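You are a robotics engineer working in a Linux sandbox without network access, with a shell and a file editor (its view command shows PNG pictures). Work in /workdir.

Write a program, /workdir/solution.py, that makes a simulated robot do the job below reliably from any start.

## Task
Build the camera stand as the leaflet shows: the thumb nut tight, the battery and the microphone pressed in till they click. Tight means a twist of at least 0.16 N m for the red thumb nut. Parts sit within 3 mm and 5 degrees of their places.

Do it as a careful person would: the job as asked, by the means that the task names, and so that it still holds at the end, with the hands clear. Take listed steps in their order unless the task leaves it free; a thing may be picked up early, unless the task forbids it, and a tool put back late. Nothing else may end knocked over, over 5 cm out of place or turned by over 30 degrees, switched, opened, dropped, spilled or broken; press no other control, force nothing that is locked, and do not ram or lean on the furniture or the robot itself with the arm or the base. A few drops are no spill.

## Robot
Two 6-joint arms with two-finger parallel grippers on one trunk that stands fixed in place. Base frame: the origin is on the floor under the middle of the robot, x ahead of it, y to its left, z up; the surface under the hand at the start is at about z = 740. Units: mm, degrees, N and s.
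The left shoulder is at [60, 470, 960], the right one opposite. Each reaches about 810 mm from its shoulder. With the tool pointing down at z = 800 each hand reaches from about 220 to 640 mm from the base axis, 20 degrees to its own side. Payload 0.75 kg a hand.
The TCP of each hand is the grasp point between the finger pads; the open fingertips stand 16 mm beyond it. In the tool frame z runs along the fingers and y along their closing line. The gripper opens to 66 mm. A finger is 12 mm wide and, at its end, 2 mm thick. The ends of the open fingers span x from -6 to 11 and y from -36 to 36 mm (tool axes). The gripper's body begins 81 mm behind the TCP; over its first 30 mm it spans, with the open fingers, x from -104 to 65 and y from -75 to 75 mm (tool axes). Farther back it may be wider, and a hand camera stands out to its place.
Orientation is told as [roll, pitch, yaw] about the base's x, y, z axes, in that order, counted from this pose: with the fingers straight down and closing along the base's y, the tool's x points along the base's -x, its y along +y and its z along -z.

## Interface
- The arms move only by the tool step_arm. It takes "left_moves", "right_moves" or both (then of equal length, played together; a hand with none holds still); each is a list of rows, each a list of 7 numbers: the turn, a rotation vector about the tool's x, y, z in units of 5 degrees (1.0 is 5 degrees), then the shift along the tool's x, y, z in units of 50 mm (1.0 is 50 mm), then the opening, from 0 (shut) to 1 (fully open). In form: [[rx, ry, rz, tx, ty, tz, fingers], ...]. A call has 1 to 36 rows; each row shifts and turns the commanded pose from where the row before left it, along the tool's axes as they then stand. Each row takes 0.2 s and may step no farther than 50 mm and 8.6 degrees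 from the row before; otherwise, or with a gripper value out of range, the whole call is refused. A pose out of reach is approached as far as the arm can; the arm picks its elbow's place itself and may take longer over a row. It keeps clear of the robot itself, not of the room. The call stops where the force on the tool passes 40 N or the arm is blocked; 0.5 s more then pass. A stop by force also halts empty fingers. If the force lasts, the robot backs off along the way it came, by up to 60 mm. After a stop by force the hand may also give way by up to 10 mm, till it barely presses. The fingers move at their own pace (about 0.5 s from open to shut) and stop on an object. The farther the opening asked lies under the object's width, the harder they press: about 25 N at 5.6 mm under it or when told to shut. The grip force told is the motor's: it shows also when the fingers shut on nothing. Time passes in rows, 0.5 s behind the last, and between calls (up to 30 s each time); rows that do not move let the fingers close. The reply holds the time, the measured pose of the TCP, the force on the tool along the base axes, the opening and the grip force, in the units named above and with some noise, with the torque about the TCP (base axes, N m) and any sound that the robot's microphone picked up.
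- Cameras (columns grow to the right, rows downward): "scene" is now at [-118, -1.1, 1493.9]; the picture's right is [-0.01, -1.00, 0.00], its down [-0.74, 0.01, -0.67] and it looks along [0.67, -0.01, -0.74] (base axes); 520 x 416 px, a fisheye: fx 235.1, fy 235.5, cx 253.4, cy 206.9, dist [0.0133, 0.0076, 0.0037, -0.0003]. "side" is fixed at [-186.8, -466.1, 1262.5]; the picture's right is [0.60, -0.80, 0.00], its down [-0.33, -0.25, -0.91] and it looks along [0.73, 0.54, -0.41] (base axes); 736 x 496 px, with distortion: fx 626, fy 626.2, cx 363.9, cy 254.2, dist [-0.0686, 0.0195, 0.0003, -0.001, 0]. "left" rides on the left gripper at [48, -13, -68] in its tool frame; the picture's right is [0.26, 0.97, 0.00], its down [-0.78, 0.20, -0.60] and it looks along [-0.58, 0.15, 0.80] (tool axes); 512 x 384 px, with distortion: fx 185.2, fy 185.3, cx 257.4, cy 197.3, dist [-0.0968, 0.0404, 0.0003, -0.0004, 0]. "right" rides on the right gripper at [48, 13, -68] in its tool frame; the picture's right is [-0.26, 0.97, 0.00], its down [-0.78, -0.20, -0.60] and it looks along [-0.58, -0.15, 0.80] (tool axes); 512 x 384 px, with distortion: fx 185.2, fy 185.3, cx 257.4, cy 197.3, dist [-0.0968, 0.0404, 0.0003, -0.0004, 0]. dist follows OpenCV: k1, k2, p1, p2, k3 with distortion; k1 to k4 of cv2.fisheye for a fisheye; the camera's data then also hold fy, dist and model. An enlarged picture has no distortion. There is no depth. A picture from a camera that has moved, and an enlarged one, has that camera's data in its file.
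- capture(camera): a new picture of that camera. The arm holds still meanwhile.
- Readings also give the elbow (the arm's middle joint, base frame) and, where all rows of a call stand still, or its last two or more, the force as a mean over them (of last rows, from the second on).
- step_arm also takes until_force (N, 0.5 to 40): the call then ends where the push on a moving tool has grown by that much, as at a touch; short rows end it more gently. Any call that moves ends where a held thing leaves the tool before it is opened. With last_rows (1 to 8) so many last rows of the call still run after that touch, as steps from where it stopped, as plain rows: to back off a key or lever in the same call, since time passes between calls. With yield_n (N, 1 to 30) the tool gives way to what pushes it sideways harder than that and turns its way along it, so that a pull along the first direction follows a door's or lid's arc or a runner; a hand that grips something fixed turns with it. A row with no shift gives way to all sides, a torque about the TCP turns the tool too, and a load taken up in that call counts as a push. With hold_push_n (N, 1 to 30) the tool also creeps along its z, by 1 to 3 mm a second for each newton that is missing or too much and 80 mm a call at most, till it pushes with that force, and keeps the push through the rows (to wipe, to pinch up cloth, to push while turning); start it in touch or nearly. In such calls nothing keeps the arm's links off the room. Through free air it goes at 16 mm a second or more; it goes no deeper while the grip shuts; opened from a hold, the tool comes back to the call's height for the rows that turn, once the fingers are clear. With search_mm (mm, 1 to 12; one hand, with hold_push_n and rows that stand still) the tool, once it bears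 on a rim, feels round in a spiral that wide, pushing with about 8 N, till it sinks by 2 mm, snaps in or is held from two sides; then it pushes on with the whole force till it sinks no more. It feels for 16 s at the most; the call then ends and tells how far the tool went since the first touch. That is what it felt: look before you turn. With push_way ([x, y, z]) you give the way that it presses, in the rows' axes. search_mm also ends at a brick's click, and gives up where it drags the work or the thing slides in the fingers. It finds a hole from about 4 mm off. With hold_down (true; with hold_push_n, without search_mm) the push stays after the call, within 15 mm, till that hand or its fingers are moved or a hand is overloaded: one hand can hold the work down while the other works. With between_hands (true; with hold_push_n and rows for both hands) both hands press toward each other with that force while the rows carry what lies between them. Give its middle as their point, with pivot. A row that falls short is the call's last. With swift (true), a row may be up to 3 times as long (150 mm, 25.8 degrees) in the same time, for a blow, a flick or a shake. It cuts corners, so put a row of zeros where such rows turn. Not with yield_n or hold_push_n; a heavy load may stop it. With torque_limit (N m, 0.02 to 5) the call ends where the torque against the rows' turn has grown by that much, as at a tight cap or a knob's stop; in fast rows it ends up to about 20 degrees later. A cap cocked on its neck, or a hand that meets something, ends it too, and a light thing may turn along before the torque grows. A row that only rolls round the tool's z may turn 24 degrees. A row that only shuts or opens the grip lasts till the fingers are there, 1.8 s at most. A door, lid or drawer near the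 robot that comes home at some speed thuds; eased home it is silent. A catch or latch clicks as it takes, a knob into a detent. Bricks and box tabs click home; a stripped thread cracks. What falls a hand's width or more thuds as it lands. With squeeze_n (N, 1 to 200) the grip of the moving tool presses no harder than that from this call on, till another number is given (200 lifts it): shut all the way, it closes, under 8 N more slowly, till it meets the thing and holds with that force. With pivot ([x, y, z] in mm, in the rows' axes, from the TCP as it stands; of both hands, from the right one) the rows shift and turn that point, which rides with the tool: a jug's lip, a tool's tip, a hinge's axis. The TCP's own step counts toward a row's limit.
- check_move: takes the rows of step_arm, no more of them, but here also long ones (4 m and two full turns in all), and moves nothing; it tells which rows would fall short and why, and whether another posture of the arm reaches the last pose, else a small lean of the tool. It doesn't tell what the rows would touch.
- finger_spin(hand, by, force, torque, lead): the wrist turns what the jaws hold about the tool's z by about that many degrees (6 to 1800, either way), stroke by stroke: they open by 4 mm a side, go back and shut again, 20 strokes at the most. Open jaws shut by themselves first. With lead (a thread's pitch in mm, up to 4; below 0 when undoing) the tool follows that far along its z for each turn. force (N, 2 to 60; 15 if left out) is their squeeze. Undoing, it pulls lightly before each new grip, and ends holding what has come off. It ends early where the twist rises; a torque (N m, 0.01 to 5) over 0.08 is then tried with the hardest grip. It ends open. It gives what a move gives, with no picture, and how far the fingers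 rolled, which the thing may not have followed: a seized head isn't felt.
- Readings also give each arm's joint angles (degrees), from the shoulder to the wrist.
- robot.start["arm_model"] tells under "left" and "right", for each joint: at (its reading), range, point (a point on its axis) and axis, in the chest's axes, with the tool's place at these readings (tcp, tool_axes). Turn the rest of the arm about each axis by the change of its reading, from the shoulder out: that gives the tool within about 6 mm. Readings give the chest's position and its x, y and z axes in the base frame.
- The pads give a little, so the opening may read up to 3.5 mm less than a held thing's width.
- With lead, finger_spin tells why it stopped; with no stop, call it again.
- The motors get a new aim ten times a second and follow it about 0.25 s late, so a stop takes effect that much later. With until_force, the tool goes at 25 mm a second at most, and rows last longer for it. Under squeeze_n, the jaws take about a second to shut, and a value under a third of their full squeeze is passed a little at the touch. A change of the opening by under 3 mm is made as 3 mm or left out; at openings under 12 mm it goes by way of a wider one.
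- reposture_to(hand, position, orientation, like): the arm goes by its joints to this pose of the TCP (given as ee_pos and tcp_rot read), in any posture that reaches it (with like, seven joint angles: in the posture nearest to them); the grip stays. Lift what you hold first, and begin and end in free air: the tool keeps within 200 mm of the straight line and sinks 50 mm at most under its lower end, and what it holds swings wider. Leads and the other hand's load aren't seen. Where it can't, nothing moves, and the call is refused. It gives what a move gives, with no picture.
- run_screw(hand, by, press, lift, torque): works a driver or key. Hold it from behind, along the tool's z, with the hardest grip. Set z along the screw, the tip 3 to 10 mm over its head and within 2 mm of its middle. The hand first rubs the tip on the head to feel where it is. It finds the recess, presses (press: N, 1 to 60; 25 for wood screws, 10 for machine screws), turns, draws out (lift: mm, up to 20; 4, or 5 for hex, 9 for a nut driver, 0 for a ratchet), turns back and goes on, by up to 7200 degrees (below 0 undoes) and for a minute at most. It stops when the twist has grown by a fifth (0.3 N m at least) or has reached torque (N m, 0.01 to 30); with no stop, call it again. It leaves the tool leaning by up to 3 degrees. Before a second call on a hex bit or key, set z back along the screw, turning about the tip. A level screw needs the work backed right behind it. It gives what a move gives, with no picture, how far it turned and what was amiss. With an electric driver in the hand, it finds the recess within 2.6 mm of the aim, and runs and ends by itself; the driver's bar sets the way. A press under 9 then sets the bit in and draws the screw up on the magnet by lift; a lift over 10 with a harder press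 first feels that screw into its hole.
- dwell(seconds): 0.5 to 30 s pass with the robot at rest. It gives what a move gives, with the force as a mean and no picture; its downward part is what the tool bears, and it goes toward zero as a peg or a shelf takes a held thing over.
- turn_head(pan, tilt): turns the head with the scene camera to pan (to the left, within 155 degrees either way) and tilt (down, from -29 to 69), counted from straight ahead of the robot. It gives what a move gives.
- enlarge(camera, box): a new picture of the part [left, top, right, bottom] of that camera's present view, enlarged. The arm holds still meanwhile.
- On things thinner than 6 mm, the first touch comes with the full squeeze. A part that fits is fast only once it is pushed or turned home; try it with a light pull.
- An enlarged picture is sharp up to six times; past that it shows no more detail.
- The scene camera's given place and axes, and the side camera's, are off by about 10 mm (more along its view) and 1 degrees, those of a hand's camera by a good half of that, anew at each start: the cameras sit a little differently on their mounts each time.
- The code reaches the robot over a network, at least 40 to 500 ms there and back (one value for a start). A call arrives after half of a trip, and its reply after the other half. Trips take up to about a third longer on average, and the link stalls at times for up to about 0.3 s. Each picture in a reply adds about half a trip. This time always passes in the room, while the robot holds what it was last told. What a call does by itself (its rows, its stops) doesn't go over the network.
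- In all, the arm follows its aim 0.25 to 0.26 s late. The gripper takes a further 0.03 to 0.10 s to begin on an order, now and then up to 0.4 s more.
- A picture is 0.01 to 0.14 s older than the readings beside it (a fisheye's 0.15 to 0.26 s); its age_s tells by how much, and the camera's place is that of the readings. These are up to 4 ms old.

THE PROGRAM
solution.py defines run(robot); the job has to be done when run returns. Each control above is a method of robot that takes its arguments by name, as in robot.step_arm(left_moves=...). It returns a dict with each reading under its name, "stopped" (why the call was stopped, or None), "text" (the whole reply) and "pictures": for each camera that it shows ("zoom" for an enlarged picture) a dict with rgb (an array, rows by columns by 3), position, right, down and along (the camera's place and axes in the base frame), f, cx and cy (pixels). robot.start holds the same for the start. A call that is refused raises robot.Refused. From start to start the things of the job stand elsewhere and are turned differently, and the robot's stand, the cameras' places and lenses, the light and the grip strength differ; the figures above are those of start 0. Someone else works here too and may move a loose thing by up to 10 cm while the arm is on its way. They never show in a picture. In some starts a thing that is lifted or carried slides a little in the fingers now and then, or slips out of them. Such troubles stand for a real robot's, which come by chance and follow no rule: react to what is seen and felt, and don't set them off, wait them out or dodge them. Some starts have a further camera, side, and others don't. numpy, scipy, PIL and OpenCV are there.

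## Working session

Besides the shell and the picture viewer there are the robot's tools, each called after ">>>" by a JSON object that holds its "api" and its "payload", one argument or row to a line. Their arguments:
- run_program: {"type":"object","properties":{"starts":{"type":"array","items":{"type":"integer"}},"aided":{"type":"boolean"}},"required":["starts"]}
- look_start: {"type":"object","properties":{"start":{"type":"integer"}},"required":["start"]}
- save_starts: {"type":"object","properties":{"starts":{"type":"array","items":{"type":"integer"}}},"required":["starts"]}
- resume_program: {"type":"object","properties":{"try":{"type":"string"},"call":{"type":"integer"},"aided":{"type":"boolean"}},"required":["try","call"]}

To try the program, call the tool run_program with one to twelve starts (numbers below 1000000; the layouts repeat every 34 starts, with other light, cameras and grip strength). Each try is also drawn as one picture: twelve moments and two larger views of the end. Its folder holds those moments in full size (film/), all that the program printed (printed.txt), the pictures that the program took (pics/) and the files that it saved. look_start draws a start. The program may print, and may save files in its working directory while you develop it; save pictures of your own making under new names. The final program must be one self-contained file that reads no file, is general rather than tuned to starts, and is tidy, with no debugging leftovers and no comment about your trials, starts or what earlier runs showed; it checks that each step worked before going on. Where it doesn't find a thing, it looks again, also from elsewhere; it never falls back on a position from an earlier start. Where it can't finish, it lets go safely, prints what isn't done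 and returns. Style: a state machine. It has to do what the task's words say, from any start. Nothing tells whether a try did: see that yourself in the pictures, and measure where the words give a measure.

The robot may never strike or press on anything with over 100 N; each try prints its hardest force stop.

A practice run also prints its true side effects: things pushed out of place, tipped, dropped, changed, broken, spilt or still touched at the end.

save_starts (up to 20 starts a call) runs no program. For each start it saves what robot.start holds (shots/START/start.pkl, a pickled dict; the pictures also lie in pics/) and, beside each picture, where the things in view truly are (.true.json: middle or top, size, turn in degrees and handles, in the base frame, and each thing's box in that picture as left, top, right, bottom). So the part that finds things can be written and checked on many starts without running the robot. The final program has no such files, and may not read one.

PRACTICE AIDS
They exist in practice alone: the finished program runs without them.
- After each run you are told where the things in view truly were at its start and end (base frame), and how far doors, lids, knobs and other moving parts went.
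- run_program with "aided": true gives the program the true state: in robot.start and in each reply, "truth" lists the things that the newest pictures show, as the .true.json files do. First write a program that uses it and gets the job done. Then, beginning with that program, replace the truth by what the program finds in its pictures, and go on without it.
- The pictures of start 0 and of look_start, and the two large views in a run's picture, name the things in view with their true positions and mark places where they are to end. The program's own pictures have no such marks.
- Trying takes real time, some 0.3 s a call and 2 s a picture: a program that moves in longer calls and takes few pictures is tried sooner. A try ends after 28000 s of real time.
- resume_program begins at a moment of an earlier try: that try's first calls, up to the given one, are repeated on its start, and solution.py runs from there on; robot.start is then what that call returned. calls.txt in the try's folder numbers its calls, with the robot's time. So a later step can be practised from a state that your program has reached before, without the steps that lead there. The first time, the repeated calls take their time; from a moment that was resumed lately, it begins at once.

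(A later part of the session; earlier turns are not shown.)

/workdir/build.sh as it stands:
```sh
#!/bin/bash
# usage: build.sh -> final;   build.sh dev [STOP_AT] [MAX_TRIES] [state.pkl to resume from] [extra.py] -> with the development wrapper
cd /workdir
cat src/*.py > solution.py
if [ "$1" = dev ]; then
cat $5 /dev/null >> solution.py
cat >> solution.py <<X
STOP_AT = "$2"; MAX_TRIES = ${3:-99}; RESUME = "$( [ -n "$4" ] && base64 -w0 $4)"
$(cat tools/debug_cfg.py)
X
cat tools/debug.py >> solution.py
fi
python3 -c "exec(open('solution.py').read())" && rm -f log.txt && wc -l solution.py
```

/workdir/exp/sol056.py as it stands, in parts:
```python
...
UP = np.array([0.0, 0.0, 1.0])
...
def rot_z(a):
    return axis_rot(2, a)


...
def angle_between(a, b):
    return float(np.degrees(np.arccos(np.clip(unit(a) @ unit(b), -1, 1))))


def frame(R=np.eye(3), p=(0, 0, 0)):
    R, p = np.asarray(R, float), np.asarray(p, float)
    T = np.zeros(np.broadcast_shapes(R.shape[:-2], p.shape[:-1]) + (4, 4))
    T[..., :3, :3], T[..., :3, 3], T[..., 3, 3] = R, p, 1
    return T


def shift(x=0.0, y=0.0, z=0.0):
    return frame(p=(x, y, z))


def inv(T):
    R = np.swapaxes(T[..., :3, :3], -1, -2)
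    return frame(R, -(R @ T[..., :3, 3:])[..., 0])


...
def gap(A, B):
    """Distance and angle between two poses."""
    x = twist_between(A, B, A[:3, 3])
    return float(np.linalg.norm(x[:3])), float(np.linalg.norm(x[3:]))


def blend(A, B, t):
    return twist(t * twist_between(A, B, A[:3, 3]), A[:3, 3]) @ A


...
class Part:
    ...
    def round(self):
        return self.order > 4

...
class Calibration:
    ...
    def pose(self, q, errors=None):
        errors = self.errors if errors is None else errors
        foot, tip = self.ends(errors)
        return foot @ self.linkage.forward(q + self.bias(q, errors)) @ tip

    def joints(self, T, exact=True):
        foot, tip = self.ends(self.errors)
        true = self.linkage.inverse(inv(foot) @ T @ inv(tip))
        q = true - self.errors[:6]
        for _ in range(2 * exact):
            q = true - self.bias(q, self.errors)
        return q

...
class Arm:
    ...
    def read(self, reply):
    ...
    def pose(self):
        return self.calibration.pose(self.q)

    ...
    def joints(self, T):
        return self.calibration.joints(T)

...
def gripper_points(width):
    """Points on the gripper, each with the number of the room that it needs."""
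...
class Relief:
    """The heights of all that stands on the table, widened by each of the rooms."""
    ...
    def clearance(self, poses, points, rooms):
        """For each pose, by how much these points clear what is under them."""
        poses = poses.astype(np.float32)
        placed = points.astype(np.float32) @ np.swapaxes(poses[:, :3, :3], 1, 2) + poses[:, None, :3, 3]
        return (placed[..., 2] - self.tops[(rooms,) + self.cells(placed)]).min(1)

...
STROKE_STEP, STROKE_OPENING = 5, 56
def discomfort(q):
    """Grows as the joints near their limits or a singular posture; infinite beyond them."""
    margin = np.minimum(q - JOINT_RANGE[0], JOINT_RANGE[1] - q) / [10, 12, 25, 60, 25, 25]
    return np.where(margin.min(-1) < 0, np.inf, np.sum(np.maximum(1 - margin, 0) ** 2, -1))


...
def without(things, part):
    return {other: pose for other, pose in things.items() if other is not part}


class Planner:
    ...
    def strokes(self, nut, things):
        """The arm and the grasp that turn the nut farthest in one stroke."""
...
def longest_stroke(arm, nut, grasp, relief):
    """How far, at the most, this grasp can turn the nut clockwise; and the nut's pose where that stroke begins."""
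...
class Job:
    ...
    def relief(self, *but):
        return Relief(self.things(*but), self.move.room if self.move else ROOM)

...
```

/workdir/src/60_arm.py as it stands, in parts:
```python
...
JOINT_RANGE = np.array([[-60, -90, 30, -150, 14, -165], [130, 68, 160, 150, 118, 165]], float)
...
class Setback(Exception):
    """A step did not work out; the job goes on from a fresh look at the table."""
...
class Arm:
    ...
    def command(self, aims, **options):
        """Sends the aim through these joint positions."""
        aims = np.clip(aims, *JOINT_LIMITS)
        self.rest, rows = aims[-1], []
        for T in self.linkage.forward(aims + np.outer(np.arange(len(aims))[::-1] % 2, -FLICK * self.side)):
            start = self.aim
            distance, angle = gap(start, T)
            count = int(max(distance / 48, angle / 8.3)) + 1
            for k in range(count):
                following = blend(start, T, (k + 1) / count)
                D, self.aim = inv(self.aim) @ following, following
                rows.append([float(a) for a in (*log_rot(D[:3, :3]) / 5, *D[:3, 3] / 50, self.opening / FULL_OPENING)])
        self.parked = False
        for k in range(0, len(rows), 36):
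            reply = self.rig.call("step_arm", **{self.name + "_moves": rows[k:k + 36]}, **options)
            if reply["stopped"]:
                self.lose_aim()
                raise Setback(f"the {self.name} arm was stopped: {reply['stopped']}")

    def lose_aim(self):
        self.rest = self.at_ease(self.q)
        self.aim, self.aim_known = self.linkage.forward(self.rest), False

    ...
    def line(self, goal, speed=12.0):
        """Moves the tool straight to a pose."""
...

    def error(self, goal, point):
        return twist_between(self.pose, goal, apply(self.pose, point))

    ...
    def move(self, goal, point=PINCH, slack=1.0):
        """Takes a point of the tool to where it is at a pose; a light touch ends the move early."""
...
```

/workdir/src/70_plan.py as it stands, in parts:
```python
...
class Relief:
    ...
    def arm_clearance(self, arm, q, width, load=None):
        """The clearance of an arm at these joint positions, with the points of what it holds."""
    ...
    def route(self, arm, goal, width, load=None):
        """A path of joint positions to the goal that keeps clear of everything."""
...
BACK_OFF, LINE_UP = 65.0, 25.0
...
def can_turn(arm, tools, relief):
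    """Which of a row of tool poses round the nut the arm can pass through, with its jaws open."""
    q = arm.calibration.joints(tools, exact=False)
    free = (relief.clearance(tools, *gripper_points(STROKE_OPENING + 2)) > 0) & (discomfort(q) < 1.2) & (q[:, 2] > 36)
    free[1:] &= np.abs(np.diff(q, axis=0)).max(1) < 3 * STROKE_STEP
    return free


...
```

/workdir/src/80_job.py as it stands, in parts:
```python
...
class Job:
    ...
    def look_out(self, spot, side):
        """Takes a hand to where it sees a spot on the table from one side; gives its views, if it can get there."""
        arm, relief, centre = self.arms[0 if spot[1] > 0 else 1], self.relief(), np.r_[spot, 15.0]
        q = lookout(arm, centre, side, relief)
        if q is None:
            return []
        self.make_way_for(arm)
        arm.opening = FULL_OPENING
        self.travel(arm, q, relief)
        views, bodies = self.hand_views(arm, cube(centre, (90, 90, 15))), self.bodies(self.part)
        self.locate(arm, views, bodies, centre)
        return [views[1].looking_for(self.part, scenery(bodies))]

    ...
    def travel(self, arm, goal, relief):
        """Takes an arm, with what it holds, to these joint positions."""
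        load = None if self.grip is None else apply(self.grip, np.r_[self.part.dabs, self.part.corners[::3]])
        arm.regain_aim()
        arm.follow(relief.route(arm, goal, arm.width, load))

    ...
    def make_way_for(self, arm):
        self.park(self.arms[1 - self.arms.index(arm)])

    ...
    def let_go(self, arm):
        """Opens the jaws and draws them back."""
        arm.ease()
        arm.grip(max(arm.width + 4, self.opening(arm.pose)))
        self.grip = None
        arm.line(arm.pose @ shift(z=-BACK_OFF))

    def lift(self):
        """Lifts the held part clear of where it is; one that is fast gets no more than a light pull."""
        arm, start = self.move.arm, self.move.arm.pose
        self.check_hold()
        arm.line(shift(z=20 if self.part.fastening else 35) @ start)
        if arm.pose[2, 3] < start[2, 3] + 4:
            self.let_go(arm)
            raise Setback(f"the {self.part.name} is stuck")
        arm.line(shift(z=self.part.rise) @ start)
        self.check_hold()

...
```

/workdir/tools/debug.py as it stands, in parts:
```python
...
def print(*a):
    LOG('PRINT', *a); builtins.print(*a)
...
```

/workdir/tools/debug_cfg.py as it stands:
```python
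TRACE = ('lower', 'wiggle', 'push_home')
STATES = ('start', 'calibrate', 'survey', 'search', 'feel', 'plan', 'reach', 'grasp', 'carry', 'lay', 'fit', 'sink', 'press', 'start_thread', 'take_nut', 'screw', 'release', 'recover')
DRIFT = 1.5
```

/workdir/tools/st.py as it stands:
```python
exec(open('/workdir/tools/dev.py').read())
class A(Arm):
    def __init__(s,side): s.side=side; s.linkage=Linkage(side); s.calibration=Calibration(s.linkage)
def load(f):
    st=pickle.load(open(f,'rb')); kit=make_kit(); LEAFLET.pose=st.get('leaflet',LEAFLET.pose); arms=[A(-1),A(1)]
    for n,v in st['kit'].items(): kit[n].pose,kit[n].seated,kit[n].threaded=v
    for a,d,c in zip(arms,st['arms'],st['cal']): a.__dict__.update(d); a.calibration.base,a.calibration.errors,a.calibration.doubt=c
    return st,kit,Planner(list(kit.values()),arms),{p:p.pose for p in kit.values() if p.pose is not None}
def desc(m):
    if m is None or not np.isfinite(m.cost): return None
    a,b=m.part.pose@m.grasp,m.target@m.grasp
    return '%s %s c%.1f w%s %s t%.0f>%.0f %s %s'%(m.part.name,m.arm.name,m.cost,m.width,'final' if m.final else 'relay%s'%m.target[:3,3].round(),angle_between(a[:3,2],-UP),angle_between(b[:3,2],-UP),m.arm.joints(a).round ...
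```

```bash
cd /workdir && grep -B8 -A12 "drift l \[-80" runs/054_start1047/log.txt | grep -v "weigh#\|fit#" | cut -c1-330; grep -l "blocked" runs/0[2-5]*/printed.txt; grep -h "^ *[0-9.]* *[0-9]* *! " runs/0[3-5]*/log.txt | cut -c14-110 | sed 's/[0-9.]\+/N/g' | sort | uniq -c | sort -rn | head -20
```

```text
1002.1 1255   drift l [ 0.4 -4.   6.3  0.2 -3.1  0.4] q [ 38.  51.  19.  -1. 114.   7.] range [38. 41. 25. -1. 95.  7.] [ 38.  47.  48.  -1. 111.   7.]
1002.1 1261   at seat: off [ 0.2  0.1  0.5  0.9 -1.9 -0. ] to turn -5
1002.1 1261 == survey thumb nut call 347
1002.1 1263     ! step_arm ['left hand out of reach, approached as far as the arm can: row 1 (row 1: the arm is stretched; short by 3.0 mm and 0.0 degrees)']
1010.6 1266   drift l [-80.4 -58.4  53.4   1.8  -1.2  -9.8] q [35. 33. 62. -2. 89. 10.] range [-45. -26.  19.  -1.  88.   0.] [ 38.  51. 115.   0. 114.   7.]
1010.6 1273   survey#96
1010.6 1273 == plan counterweight call 349
1010.6 1275   move counterweight left cost 0.2  w 38 final tilts 8 10 [68. 58. 53. -5. 60. 26.] [ 29.  24.  83.   8.  68. -62.]
1010.6 1275 == reach counterweight call 349
runs/048_start1025/printed.txt
runs/056_start3009/printed.txt
    119    ! step_arm ['heard: snap']
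      5    ! step_arm stopped in row N (right hand): the held thing left the tool; the commanded pose is 
      5    ! step_arm stopped in row N (left hand): the held thing left the tool; the commanded pose is n
      3    ! step_arm stopped in row N (right hand): the held thing left the tool; the commanded pose is
      1    ! step_arm stopped in row N (left hand): the force on the tool passed its limit at N N (the r
      1    ! step_arm stopped in row N (left hand): the force on the tool passed its limit at N N (the 
      1    ! step_arm ['left hand out of reach, approached as far as the arm can: row N (row N: the arm i
      1    ! step_arm ['heard: thud']
      1    ! step_arm ['heard: pop']
```

```bash
cd /workdir && cat > /tmp/t4.py <<'X'
exec(open('/workdir/tools/st.py').read())
seen={}
for f in sorted(glob.glob('/workdir/runs/0[2-5]*_start*/s/*_take_nut_thum.pkl')):
    if int(f.split('/')[3][:3])<28: continue
    st=pickle.load(open(f,'rb')); k=tuple((np.round(inv(st['base'])[:2,3]/50-[.46,.2])).astype(int)); seen[k]=f
print(len(seen))
for k,f in sorted(seen.items()):
    st,kit,pl,things=load(f); nut=kit['thumb nut']; nut.pose=shift(*nut.pose[:3,3]); out=[]
    for lim in (36,42,46):
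        def can_turn(arm, tools, relief):
            q = arm.calibration.joints(tools, exact=False)
            free = (relief.clearance(tools, *gripper_points(STROKE_OPENING + 2)) > 0) & (discomfort(q) < 1.2) & (q[:, 2] > lim)
            free[1:] &= np.abs(np.diff(q, axis=0)).max(1) < 3 * STROKE_STEP
            return free
        m=pl.strokes(nut,things); span=longest_stroke(m.arm,nut.pose,m.grasp,Relief(without(things,nut)))[0]
        T=m.target@m.grasp; ends=[T, m.target@frame(rot_z(-span))@m.grasp]
        out.append('%s t%.0f span %3d q3 %s'%(m.arm.name[0],angle_between(T[:3,2],-UP),span,[int(m.arm.joints(T@shift(z=-b))[2]) for b in (0,40,65)]))
    print(np.array(k)*50+[23,10],' | '.join(out),flush=True)
X
python3 /tmp/t4.py
```

```text
13
[423  10] l t0 span 325 q3 [46, 35, 23] | l t5 span 200 q3 [42, 29, 15] | l t15 span 170 q3 [46, 37, 27]
[423  60] l t0 span 325 q3 [44, 32, 15] | l t10 span 175 q3 [43, 31, 15] | l t20 span 165 q3 [47, 39, 31]
[473 -40] r t35 span 120 q3 [36, 33, 30] | l t35 span 110 q3 [44, 44, 42] | r t45 span 120 q3 [46, 46, 45]
[473  10] l t25 span 155 q3 [37, 27, 15] | l t25 span 145 q3 [42, 35, 28] | l t30 span 140 q3 [46, 40, 35]
[473  60] l t0 span 325 q3 [45, 35, 23] | l t5 span 195 q3 [42, 30, 15] | l t10 span 165 q3 [46, 37, 27]
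[473 110] l t5 span 330 q3 [68, 63, 59] | l t5 span 330 q3 [68, 63, 59] | l t5 span 330 q3 [68, 63, 59]
[473 160] l t5 span 330 q3 [78, 74, 70] | l t5 span 330 q3 [78, 74, 70] | l t5 span 330 q3 [78, 74, 70]
[523 -40] l t45 span  95 q3 [43, 48, 50] | l t45 span  90 q3 [43, 48, 50] | l t45 span  80 q3 [49, 54, 57]
[523  10] l t35 span 115 q3 [37, 36, 34] | l t40 span 115 q3 [43, 43, 43] | l t45 span 115 q3 [48, 49, 49]
[523  60] l t25 span 145 q3 [36, 26, 15] | l t30 span 140 q3 [45, 40, 36] | l t35 span 140 q3 [48, 45, 41]
[523 110] l t5 span 175 q3 [36, 16, 15] | l t20 span 160 q3 [44, 35, 26] | l t25 span 155 q3 [46, 38, 30]
[523 160] l t5 span 330 q3 [65, 59, 55] | l t5 span 330 q3 [65, 59, 55] | l t0 span 325 q3 [57, 49, 42]
[573 110] l t35 span 135 q3 [39, 34, 29] | l t35 span 125 q3 [45, 43, 41] | l t40 span 125 q3 [50, 48, 47]
```

```bash
cd /workdir && python3 - <<'X'
def sub(f,a,b):
    s=open(f).read(); assert s.count(a)==1,(f,a,s.count(a)); open(f,'w').write(s.replace(a,b))
sub('src/60_arm.py','''            if reply["stopped"]:
                self.lose_aim()
                raise Setback(f"the {self.name} arm was stopped: {reply['stopped']}")
''','''            if reply["stopped"] or "out of reach" in reply["text"]:
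                self.lose_aim()
                raise Setback(f"the {self.name} arm was stopped: {reply['stopped'] or 'out of reach'}")
''')
sub('src/60_arm.py','''    def error(self, goal, point):
''','''    def short_of(self, start, goal):
        """The farthest pose on the straight way from start to goal that does not stretch the arm."""
        poses = np.array([blend(start, goal, share) for share in np.linspace(0, 1, 14)])
        elbow = self.joints(poses)[:, 2]
        return poses[np.argmin(np.r_[elbow[1:] >= min(JOINT_RANGE[0, 2] - 1, elbow[0]), False])]

    def error(self, goal, point):
''')
sub('src/70_plan.py',"(q[:, 2] > 36)","(q[:, 2] > 42)")
sub('src/80_job.py',"        arm.line(arm.pose @ shift(z=-BACK_OFF))\n","        arm.line(arm.short_of(arm.pose, arm.pose @ shift(z=-BACK_OFF)))\n")
sub('src/80_job.py',"        arm.line(shift(z=self.part.rise) @ start)\n","        arm.line(arm.short_of(arm.pose, shift(z=self.part.rise) @ start))\n")
sub('src/80_job.py','''        self.make_way_for(arm)
        arm.opening = STROKE_OPENING
        self.travel(arm, arm.joints(part.pose @ self.move.grasp @ shift(z=-BACK_OFF)), self.relief())
        arm.line(part.pose @ self.move.grasp @ shift(z=-20))
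''','''        tool = part.pose @ self.move.grasp
        self.make_way_for(arm)
        arm.opening = STROKE_OPENING
        self.travel(arm, arm.joints(arm.short_of(tool, tool @ shift(z=-BACK_OFF))), self.relief())
        arm.line(tool @ shift(z=-20))
''')
X
cat > /tmp/t5.py <<'X'
exec(open('/workdir/tools/st.py').read())
seen={}
for f in sorted(glob.glob('/workdir/runs/0[2-5]*_start*/s/*_take_nut_thum.pkl')):
    if int(f.split('/')[3][:3])<28: continue
    st=pickle.load(open(f,'rb')); k=tuple((np.round(inv(st['base'])[:2,3]/50-[.46,.2])).astype(int)); seen.setdefault(k,[]).append(f)
for k,fs in sorted(seen.items()):
    out=[]
    for f in fs[-3:]:
        st,kit,pl,things=load(f); nut=kit['thumb nut']; nut.pose=shift(*nut.pose[:3,3])
        m=pl.strokes(nut,things); span=longest_stroke(m.arm,nut.pose,m.grasp,Relief(without(things,nut)))[0]
        T=m.target@m.grasp; B=m.arm.short_of(T,T@shift(z=-BACK_OFF)); R=Relief(things)
        m.arm.name=m.arm.name; path=R.route(m.arm,m.arm.joints(B),56)
        out.append('%s t%.0f span %3d back %.0f clr %.0f min q3 %.0f'%(m.arm.name[0],angle_between(T[:3,2],-UP),span,gap(T,B)[0],R.arm_clearance(m.arm,path,56).min(),path[:,2].min()))
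    print(np.array(k)*50+[23,10],sorted({int(f.split('start')[1].split('/')[0])%34 for f in fs}),' | '.join(out),flush=True)
X
python3 /tmp/t5.py; grep -n "short_of\|BACK_OFF" src/*.py
```

```text
[423  10] [31] l t5 span 200 back 40 clr 60 min q3 30
[423  60] [13] l t10 span 175 back 45 clr 48 min q3 29
[473 -40] [19, 21, 24] l t35 span 110 back 65 clr 44 min q3 43 | l t40 span 110 back 65 clr 42 min q3 47 | l t35 span 110 back 65 clr 44 min q3 43
[473  10] [2, 4] l t30 span 145 back 65 clr 48 min q3 35 | l t30 span 145 back 65 clr 48 min q3 35 | l t25 span 145 back 60 clr 47 min q3 31
[473  60] [10, 13, 22, 29, 32] l t10 span 175 back 45 clr 69 min q3 29 | l t5 span 190 back 40 clr 42 min q3 29 | l t5 span 195 back 40 clr 44 min q3 17
[473 110] [3, 8, 11, 12, 25, 27] l t5 span 330 back 65 clr 77 min q3 48 | l t0 span 325 back 65 clr 90 min q3 46 | l t5 span 330 back 65 clr 82 min q3 42
[473 160] [5, 26, 28] l t5 span 330 back 65 clr 88 min q3 64 | l t5 span 330 back 65 clr 78 min q3 64 | l t5 span 330 back 65 clr 88 min q3 65
[523 -40] [6] l t45 span  90 back 65 clr 46 min q3 51 | l t45 span  90 back 65 clr 46 min q3 50
[523  10] [0, 7, 14, 18] l t45 span 125 back 65 clr 42 min q3 42 | l t45 span 125 back 65 clr 42 min q3 42 | l t40 span 115 back 65 clr 43 min q3 43
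[523  60] [15, 16, 17, 23] l t30 span 145 back 60 clr 62 min q3 30 | l t30 span 140 back 65 clr 61 min q3 17 | l t30 span 140 back 65 clr 48 min q3 36
[523 110] [1] l t15 span 160 back 50 clr 66 min q3 16 | l t20 span 160 back 55 clr 71 min q3 16
[523 160] [20] l t5 span 330 back 65 clr 77 min q3 27 | l t5 span 330 back 65 clr 72 min q3 25 | l t5 span 330 back 65 clr 73 min q3 21
[573 110] [33] l t35 span 125 back 65 clr 50 min q3 39 | l t35 span 125 back 65 clr 69 min q3 26 | l t35 span 125 back 65 clr 60 min q3 27
src/60_arm.py:243:    def short_of(self, start, goal):
src/70_plan.py:159:BACK_OFF, LINE_UP = 65.0, 25.0
src/70_plan.py:203:        for moved in (lambda T: T, lambda T: shift(z=rise) @ T, lambda T: T @ shift(z=-BACK_OFF)):
src/70_plan.py:212:                                 for back in (0, BACK_OFF)))
src/80_job.py:237:        arm.line(arm.short_of(arm.pose, arm.pose @ shift(z=-BACK_OFF)))
src/80_job.py:247:        arm.line(arm.short_of(arm.pose, shift(z=self.part.rise) @ start))
src/80_job.py:494:        self.travel(arm, arm.joints(part.pose @ self.move.grasp @ shift(z=-BACK_OFF)), self.relief())
src/80_job.py:605:        self.travel(arm, arm.joints(arm.short_of(tool, tool @ shift(z=-BACK_OFF))), self.relief())
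```

```bash
cd /workdir && ./build.sh dev
```

```text
2784 solution.py
```

>>> {"api": "run_program", "payload": {
  "starts": [3091,3073,3062,3070,3082,3077,3076,3061,3080,3089]
}}

```text
start 3091: the program ran to its end; ended at 1607 s after 689 calls; force stops 0; side effects: none; picture: runs/058_start3091/film.png
truly, at the start (base frame, mm): square column middle [498.0, 372.0, 836.0], turned -90.0 degrees; black arm middle [421.0, 245.0, 767.0], turned 0.0 degrees; steel counterweight middle [314.0, -442.0, 752.0], turned -31.0 degrees; ring light middle [485.0, -215.0, 758.0], turned -90.0 degrees; blue camera middle [598.0, -357.0, 761.0], turned 117.0 degrees; orange battery middle [577.0, 360.0, 761.0], turned 64.0 degrees; red thumb nut middle [369.0, -331.0, 756.0], turned -45.0 degrees; microphone middle [309.0, -196.0, 761.0], turned -62.0 degrees; steel foot middle [418.0, 13.0, 771.0], turned -90.0 degrees; project board middle [423.0, 10.0, 759.0], turned -90.0 degrees; leaflet middle [731.0, -16.0, 873.0], turned -101.0 degrees
truly, at the end (base frame, mm): square column middle [419.0, 54.0, 846.0], turned 0.0 degrees; black arm middle [420.0, 2.0, 916.0], turned -89.0 degrees; steel counterweight middle [419.0, 115.0, 921.0], turned 148.0 degrees; ring light middle [421.0, -57.0, 913.0], turned 52.0 degrees; blue camera middle [421.0, -57.0, 912.0], turned -89.0 degrees; orange battery middle [419.0, 117.0, 772.0], turned 90.0 degrees; red thumb nut middle [419.0, 52.0, 929.0], turned 81.0 degrees; microphone middle [421.0, -58.0, 950.0], turned -102.0 degrees
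seated ['foot', 'batt', 'colu', 'arm', 'thum', 'coun', 'ring', 'came', 'micr'] tries [0, 1, 1, 1, 2, 1, 1, 1, 2] real 1957

start 3073: the program ran to its end; ended at 1450 s after 776 calls; force stops 0; side effects: none; picture: runs/058_start3073/film.png
truly, at the start (base frame, mm): square column middle [548.0, 422.0, 836.0], turned -90.0 degrees; black arm middle [387.0, 316.0, 767.0], turned 178.0 degrees; steel counterweight middle [512.0, -412.0, 752.0], turned -118.0 degrees; ring light middle [498.0, -177.0, 758.0], turned 74.0 degrees; blue camera middle [346.0, 47.0, 770.0], turned 29.0 degrees; orange battery middle [463.0, 434.0, 762.0], turned -136.0 degrees; red thumb nut middle [353.0, -140.0, 756.0], turned 86.0 degrees; microphone middle [671.0, -341.0, 752.0], turned 164.0 degrees; steel foot middle [468.0, 63.0, 771.0], turned -90.0 degrees; project board middle [473.0, 60.0, 759.0], turned -90.0 degrees
truly, at the end (base frame, mm): square column middle [469.0, 103.0, 846.0], turned 90.0 degrees; black arm middle [469.0, 52.0, 916.0], turned -90.0 degrees; steel counterweight middle [469.0, 164.0, 921.0], turned -104.0 degrees; ring light middle [469.0, -7.0, 913.0], turned -8.0 degrees; blue camera middle [470.0, -8.0, 912.0], turned 90.0 degrees; orange battery middle [469.0, 166.0, 772.0], turned 90.0 degrees; red thumb nut middle [469.0, 102.0, 929.0], turned 126.0 degrees; microphone middle [470.0, -9.0, 950.0], turned 170.0 degrees
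seated ['foot', 'batt', 'colu', 'arm', 'thum', 'coun', 'ring', 'came', 'micr'] tries [0, 1, 1, 1, 2, 3, 1, 1, 1] real 1769

start 3062: the program ran to its end; ended at 1507 s after 777 calls; force stops 0; side effects: none; picture: runs/058_start3062/film.png
truly, at the start (base frame, mm): square column middle [548.0, 372.0, 836.0], turned -90.0 degrees; black arm middle [471.0, 245.0, 767.0], turned 0.0 degrees; steel counterweight middle [462.0, -397.0, 757.0], turned 53.0 degrees; ring light middle [643.0, -328.0, 756.0], turned -8.0 degrees; blue camera middle [294.0, -56.0, 761.0], turned -104.0 degrees; orange battery middle [355.0, 366.0, 762.0], turned -134.0 degrees; red thumb nut middle [471.0, -188.0, 756.0], turned -112.0 degrees; microphone middle [627.0, -73.0, 756.0], turned 51.0 degrees; steel foot middle [468.0, 13.0, 771.0], turned -90.0 degrees; project board middle [473.0, 10.0, 759.0], turned -90.0 degrees
truly, at the end (base frame, mm): square column middle [469.0, 54.0, 846.0], turned -90.0 degrees; black arm middle [470.0, 2.0, 916.0], turned -89.0 degrees; steel counterweight middle [469.0, 114.0, 921.0], turned 100.0 degrees; ring light middle [470.0, -57.0, 913.0], turned 40.0 degrees; blue camera middle [471.0, -58.0, 912.0], turned 90.0 degrees; orange battery middle [468.0, 117.0, 772.0], turned -90.0 degrees; red thumb nut middle [469.0, 52.0, 929.0], turned -167.0 degrees; microphone middle [471.0, -59.0, 950.0], turned 177.0 degrees
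Setback: the left arm was stopped: stopped in row 8 (left hand): the held thing left the tool; the commanded pose is now the measured one.
seated ['foot', 'batt', 'colu', 'arm', 'thum', 'coun', 'ring', 'came', 'micr'] tries [0, 2, 1, 1, 2, 3, 1, 1, 1] real 1877

start 3070: the program ran to its end; ended at 1494 s after 724 calls; force stops 0; side effects: none; picture: runs/058_start3070/film.png
truly, at the start (base frame, mm): square column middle [548.0, 422.0, 836.0], turned -90.0 degrees; black arm middle [471.0, 295.0, 767.0], turned 0.0 degrees; steel counterweight middle [291.0, -281.0, 752.0], turned 129.0 degrees; ring light middle [535.0, -165.0, 758.0], turned -90.0 degrees; blue camera middle [359.0, -259.0, 770.0], turned -85.0 degrees; orange battery middle [356.0, 158.0, 762.0], turned 113.0 degrees; red thumb nut middle [366.0, 71.0, 756.0], turned -162.0 degrees; microphone middle [346.0, -193.0, 761.0], turned 118.0 degrees; steel foot middle [468.0, 63.0, 771.0], turned -90.0 degrees; project board middle [473.0, 60.0, 759.0], turned -90.0 degrees
truly, at the end (base frame, mm): square column middle [469.0, 104.0, 846.0], turned 90.0 degrees; black arm middle [470.0, 52.0, 916.0], turned -90.0 degrees; steel counterweight middle [469.0, 164.0, 921.0], turned -142.0 degrees; ring light middle [470.0, -7.0, 913.0], turned -103.0 degrees; blue camera middle [470.0, -8.0, 912.0], turned 90.0 degrees; orange battery middle [469.0, 167.0, 772.0], turned -90.0 degrees; red thumb nut middle [469.0, 102.0, 929.0], turned 133.0 degrees; microphone middle [471.0, -9.0, 950.0], turned -117.0 degrees
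seated ['foot', 'batt', 'colu', 'arm', 'thum', 'coun', 'ring', 'came', 'micr'] tries [0, 1, 1, 1, 2, 2, 1, 1, 1] real 1834

start 3082: the program ran to its end; ended at 1668 s after 777 calls; force stops 0; side effects: none; picture: runs/058_start3082/film.png
truly, at the start (base frame, mm): square column middle [548.0, 422.0, 836.0], turned -90.0 degrees; black arm middle [387.0, 450.0, 767.0], turned -119.0 degrees; steel counterweight middle [569.0, -349.0, 757.0], turned 39.0 degrees; ring light middle [524.0, -156.0, 758.0], turned 2.0 degrees; blue camera middle [294.0, -234.0, 761.0], turned -76.0 degrees; orange battery middle [291.0, 213.0, 753.0], turned -13.0 degrees; red thumb nut middle [305.0, 41.0, 747.0], turned -25.0 degrees; microphone middle [431.0, -305.0, 761.0], turned -70.0 degrees; steel foot middle [468.0, 63.0, 771.0], turned -90.0 degrees; project board middle [473.0, 60.0, 759.0], turned -90.0 degrees
truly, at the end (base frame, mm): square column middle [469.0, 104.0, 846.0], turned 90.0 degrees; black arm middle [469.0, 52.0, 916.0], turned -90.0 degrees; steel counterweight middle [469.0, 164.0, 921.0], turned -124.0 degrees; ring light middle [470.0, -8.0, 913.0], turned -79.0 degrees; blue camera middle [470.0, -8.0, 912.0], turned -90.0 degrees; orange battery middle [468.0, 167.0, 772.0], turned -90.0 degrees; red thumb nut middle [469.0, 102.0, 929.0], turned -95.0 degrees; microphone middle [470.0, -9.0, 950.0], turned -102.0 degrees
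seated ['foot', 'batt', 'colu', 'arm', 'thum', 'coun', 'ring', 'came', 'micr'] tries [0, 2, 1, 1, 2, 2, 1, 1, 1] real 2003

start 3077: the program ran to its end; ended at 1403 s after 755 calls; force stops 0; side effects: none; picture: runs/058_start3077/film.png
truly, at the start (base frame, mm): square column middle [598.0, 422.0, 836.0], turned -90.0 degrees; black arm middle [521.0, 295.0, 767.0], turned 0.0 degrees; steel counterweight middle [378.0, -64.0, 761.0], turned 125.0 degrees; ring light middle [592.0, -173.0, 758.0], turned 96.0 degrees; blue camera middle [482.0, -362.0, 761.0], turned 47.0 degrees; orange battery middle [529.0, 444.0, 762.0], turned -52.0 degrees; red thumb nut middle [560.0, -396.0, 747.0], turned -173.0 degrees; microphone middle [654.0, -288.0, 761.0], turned 171.0 degrees; steel foot middle [518.0, 63.0, 771.0], turned -90.0 degrees; project board middle [523.0, 60.0, 759.0], turned -90.0 degrees
truly, at the end (base frame, mm): square column middle [518.0, 104.0, 846.0], turned -90.0 degrees; black arm middle [517.0, 52.0, 916.0], turned -90.0 degrees; steel counterweight middle [518.0, 165.0, 921.0], turned 112.0 degrees; ring light middle [517.0, -7.0, 913.0], turned 54.0 degrees; blue camera middle [517.0, -7.0, 912.0], turned 90.0 degrees; orange battery middle [518.0, 167.0, 772.0], turned -90.0 degrees; red thumb nut middle [518.0, 103.0, 929.0], turned 19.0 degrees; microphone middle [517.0, -8.0, 950.0], turned -139.0 degrees
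seated ['foot', 'batt', 'colu', 'arm', 'thum', 'coun', 'ring', 'came', 'micr'] tries [0, 1, 1, 1, 3, 1, 1, 1, 2] real 1856

start 3076: the program ran to its end; ended at 1394 s after 728 calls; force stops 0; side effects: none; picture: runs/058_start3076/film.png
truly, at the start (base frame, mm): square column middle [598.0, 422.0, 836.0], turned -90.0 degrees; black arm middle [521.0, 295.0, 767.0], turned 0.0 degrees; steel counterweight middle [474.0, -202.0, 761.0], turned -54.0 degrees; ring light middle [624.0, -192.0, 758.0], turned -114.0 degrees; blue camera middle [356.0, 28.0, 761.0], turned -179.0 degrees; orange battery middle [369.0, 137.0, 761.0], turned -136.0 degrees; red thumb nut middle [375.0, -120.0, 756.0], turned 158.0 degrees; microphone middle [385.0, -275.0, 761.0], turned -74.0 degrees; steel foot middle [518.0, 63.0, 771.0], turned -90.0 degrees; project board middle [523.0, 60.0, 759.0], turned -90.0 degrees
truly, at the end (base frame, mm): square column middle [519.0, 104.0, 846.0], turned -90.0 degrees; black arm middle [520.0, 52.0, 916.0], turned -89.0 degrees; steel counterweight middle [519.0, 165.0, 921.0], turned -34.0 degrees; ring light middle [521.0, -7.0, 913.0], turned -70.0 degrees; blue camera middle [522.0, -7.0, 912.0], turned -89.0 degrees; orange battery middle [518.0, 167.0, 772.0], turned 90.0 degrees; red thumb nut middle [520.0, 103.0, 929.0], turned -133.0 degrees; microphone middle [522.0, -8.0, 950.0], turned -94.0 degrees
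Setback: the camera is not where it was.
seated ['foot', 'batt', 'colu', 'arm', 'thum', 'coun', 'ring', 'came', 'micr'] tries [0, 1, 1, 1, 2, 2, 1, 2, 1] real 1784

start 3061: the program ran to its end; ended at 1599 s after 768 calls; force stops 0; side effects: none; picture: runs/058_start3061/film.png
truly, at the start (base frame, mm): square column middle [598.0, 472.0, 836.0], turned -90.0 degrees; black arm middle [521.0, 345.0, 767.0], turned 0.0 degrees; steel counterweight middle [356.0, -323.0, 752.0], turned 2.0 degrees; ring light middle [632.0, -235.0, 758.0], turned -24.0 degrees; blue camera middle [652.0, 162.0, 770.0], turned -68.0 degrees; orange battery middle [522.0, 555.0, 753.0], turned -157.0 degrees; red thumb nut middle [345.0, -257.0, 747.0], turned -40.0 degrees; microphone middle [419.0, -187.0, 761.0], turned -177.0 degrees; steel foot middle [518.0, 113.0, 771.0], turned -90.0 degrees; project board middle [523.0, 110.0, 759.0], turned -90.0 degrees
truly, at the end (base frame, mm): square column middle [518.0, 154.0, 846.0], turned 0.0 degrees; black arm middle [518.0, 102.0, 916.0], turned -90.0 degrees; steel counterweight middle [519.0, 214.0, 921.0], turned 110.0 degrees; ring light middle [518.0, 43.0, 913.0], turned 56.0 degrees; blue camera middle [518.0, 43.0, 912.0], turned -90.0 degrees; orange battery middle [519.0, 217.0, 772.0], turned 90.0 degrees; red thumb nut middle [518.0, 152.0, 929.0], turned -27.0 degrees; microphone middle [518.0, 41.0, 950.0], turned -179.0 degrees
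seated ['foot', 'batt', 'colu', 'arm', 'thum', 'coun', 'ring', 'came', 'micr'] tries [0, 2, 1, 1, 3, 2, 1, 1, 1] real 1955

start 3080: the program ran to its end; ended at 1410 s after 674 calls; force stops 0; side effects: none; picture: runs/058_start3080/film.png
truly, at the start (base frame, mm): square column middle [598.0, 522.0, 836.0], turned -90.0 degrees; black arm middle [414.0, 524.0, 767.0], turned 128.0 degrees; steel counterweight middle [499.0, -20.0, 761.0], turned 98.0 degrees; ring light middle [632.0, -70.0, 758.0], turned -81.0 degrees; blue camera middle [398.0, 40.0, 770.0], turned -4.0 degrees; orange battery middle [658.0, 562.0, 761.0], turned 130.0 degrees; red thumb nut middle [572.0, -287.0, 747.0], turned -97.0 degrees; microphone middle [365.0, -121.0, 755.0], turned 132.0 degrees; steel foot middle [518.0, 163.0, 771.0], turned -90.0 degrees; project board middle [523.0, 160.0, 759.0], turned -90.0 degrees
truly, at the end (base frame, mm): square column middle [518.0, 204.0, 846.0], turned 180.0 degrees; black arm middle [517.0, 152.0, 916.0], turned -90.0 degrees; steel counterweight middle [518.0, 264.0, 921.0], turned -6.0 degrees; ring light middle [517.0, 93.0, 913.0], turned -89.0 degrees; blue camera middle [517.0, 93.0, 912.0], turned -90.0 degrees; orange battery middle [518.0, 267.0, 772.0], turned 90.0 degrees; red thumb nut middle [518.0, 203.0, 929.0], turned 1.0 degrees; microphone middle [517.0, 91.0, 950.0], turned -100.0 degrees
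seated ['foot', 'batt', 'colu', 'arm', 'thum', 'coun', 'ring', 'came', 'micr'] tries [0, 2, 1, 1, 3, 1, 1, 1, 1] real 1787

start 3089: the program ran to its end; ended at 1718 s after 849 calls; force stops 0; side effects: none; picture: runs/058_start3089/film.png
truly, at the start (base frame, mm): square column middle [548.0, 422.0, 836.0], turned -90.0 degrees; black arm middle [471.0, 295.0, 767.0], turned 0.0 degrees; steel counterweight middle [397.0, -343.0, 759.0], turned 8.0 degrees; ring light middle [562.0, -148.0, 758.0], turned -5.0 degrees; blue camera middle [535.0, -372.0, 761.0], turned -66.0 degrees; orange battery middle [617.0, 426.0, 762.0], turned 64.0 degrees; red thumb nut middle [308.0, -119.0, 747.0], turned -6.0 degrees; microphone middle [292.0, -305.0, 752.0], turned 119.0 degrees; steel foot middle [468.0, 63.0, 771.0], turned -90.0 degrees; project board middle [473.0, 60.0, 759.0], turned -90.0 degrees
truly, at the end (base frame, mm): square column middle [469.0, 104.0, 846.0], turned 90.0 degrees; black arm middle [470.0, 52.0, 916.0], turned -90.0 degrees; steel counterweight middle [469.0, 164.0, 921.0], turned 40.0 degrees; ring light middle [470.0, -7.0, 913.0], turned -13.0 degrees; blue camera middle [470.0, -7.0, 912.0], turned 90.0 degrees; orange battery middle [469.0, 167.0, 772.0], turned 90.0 degrees; red thumb nut middle [469.0, 102.0, 929.0], turned 19.0 degrees; microphone middle [470.0, -8.0, 950.0], turned -95.0 degrees
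Setback: the left arm cannot go straight on.
Setback: the right arm was stopped: stopped in row 7 (right hand): the held thing left the tool; the commanded pose is now the measured one.
Setback: the microphone has slid too far in the jaws.
seated ['foot', 'batt', 'colu', 'arm', 'thum', 'coun', 'ring', 'came', 'micr'] tries [0, 3, 1, 1, 2, 2, 2, 1, 2] real 2023
```

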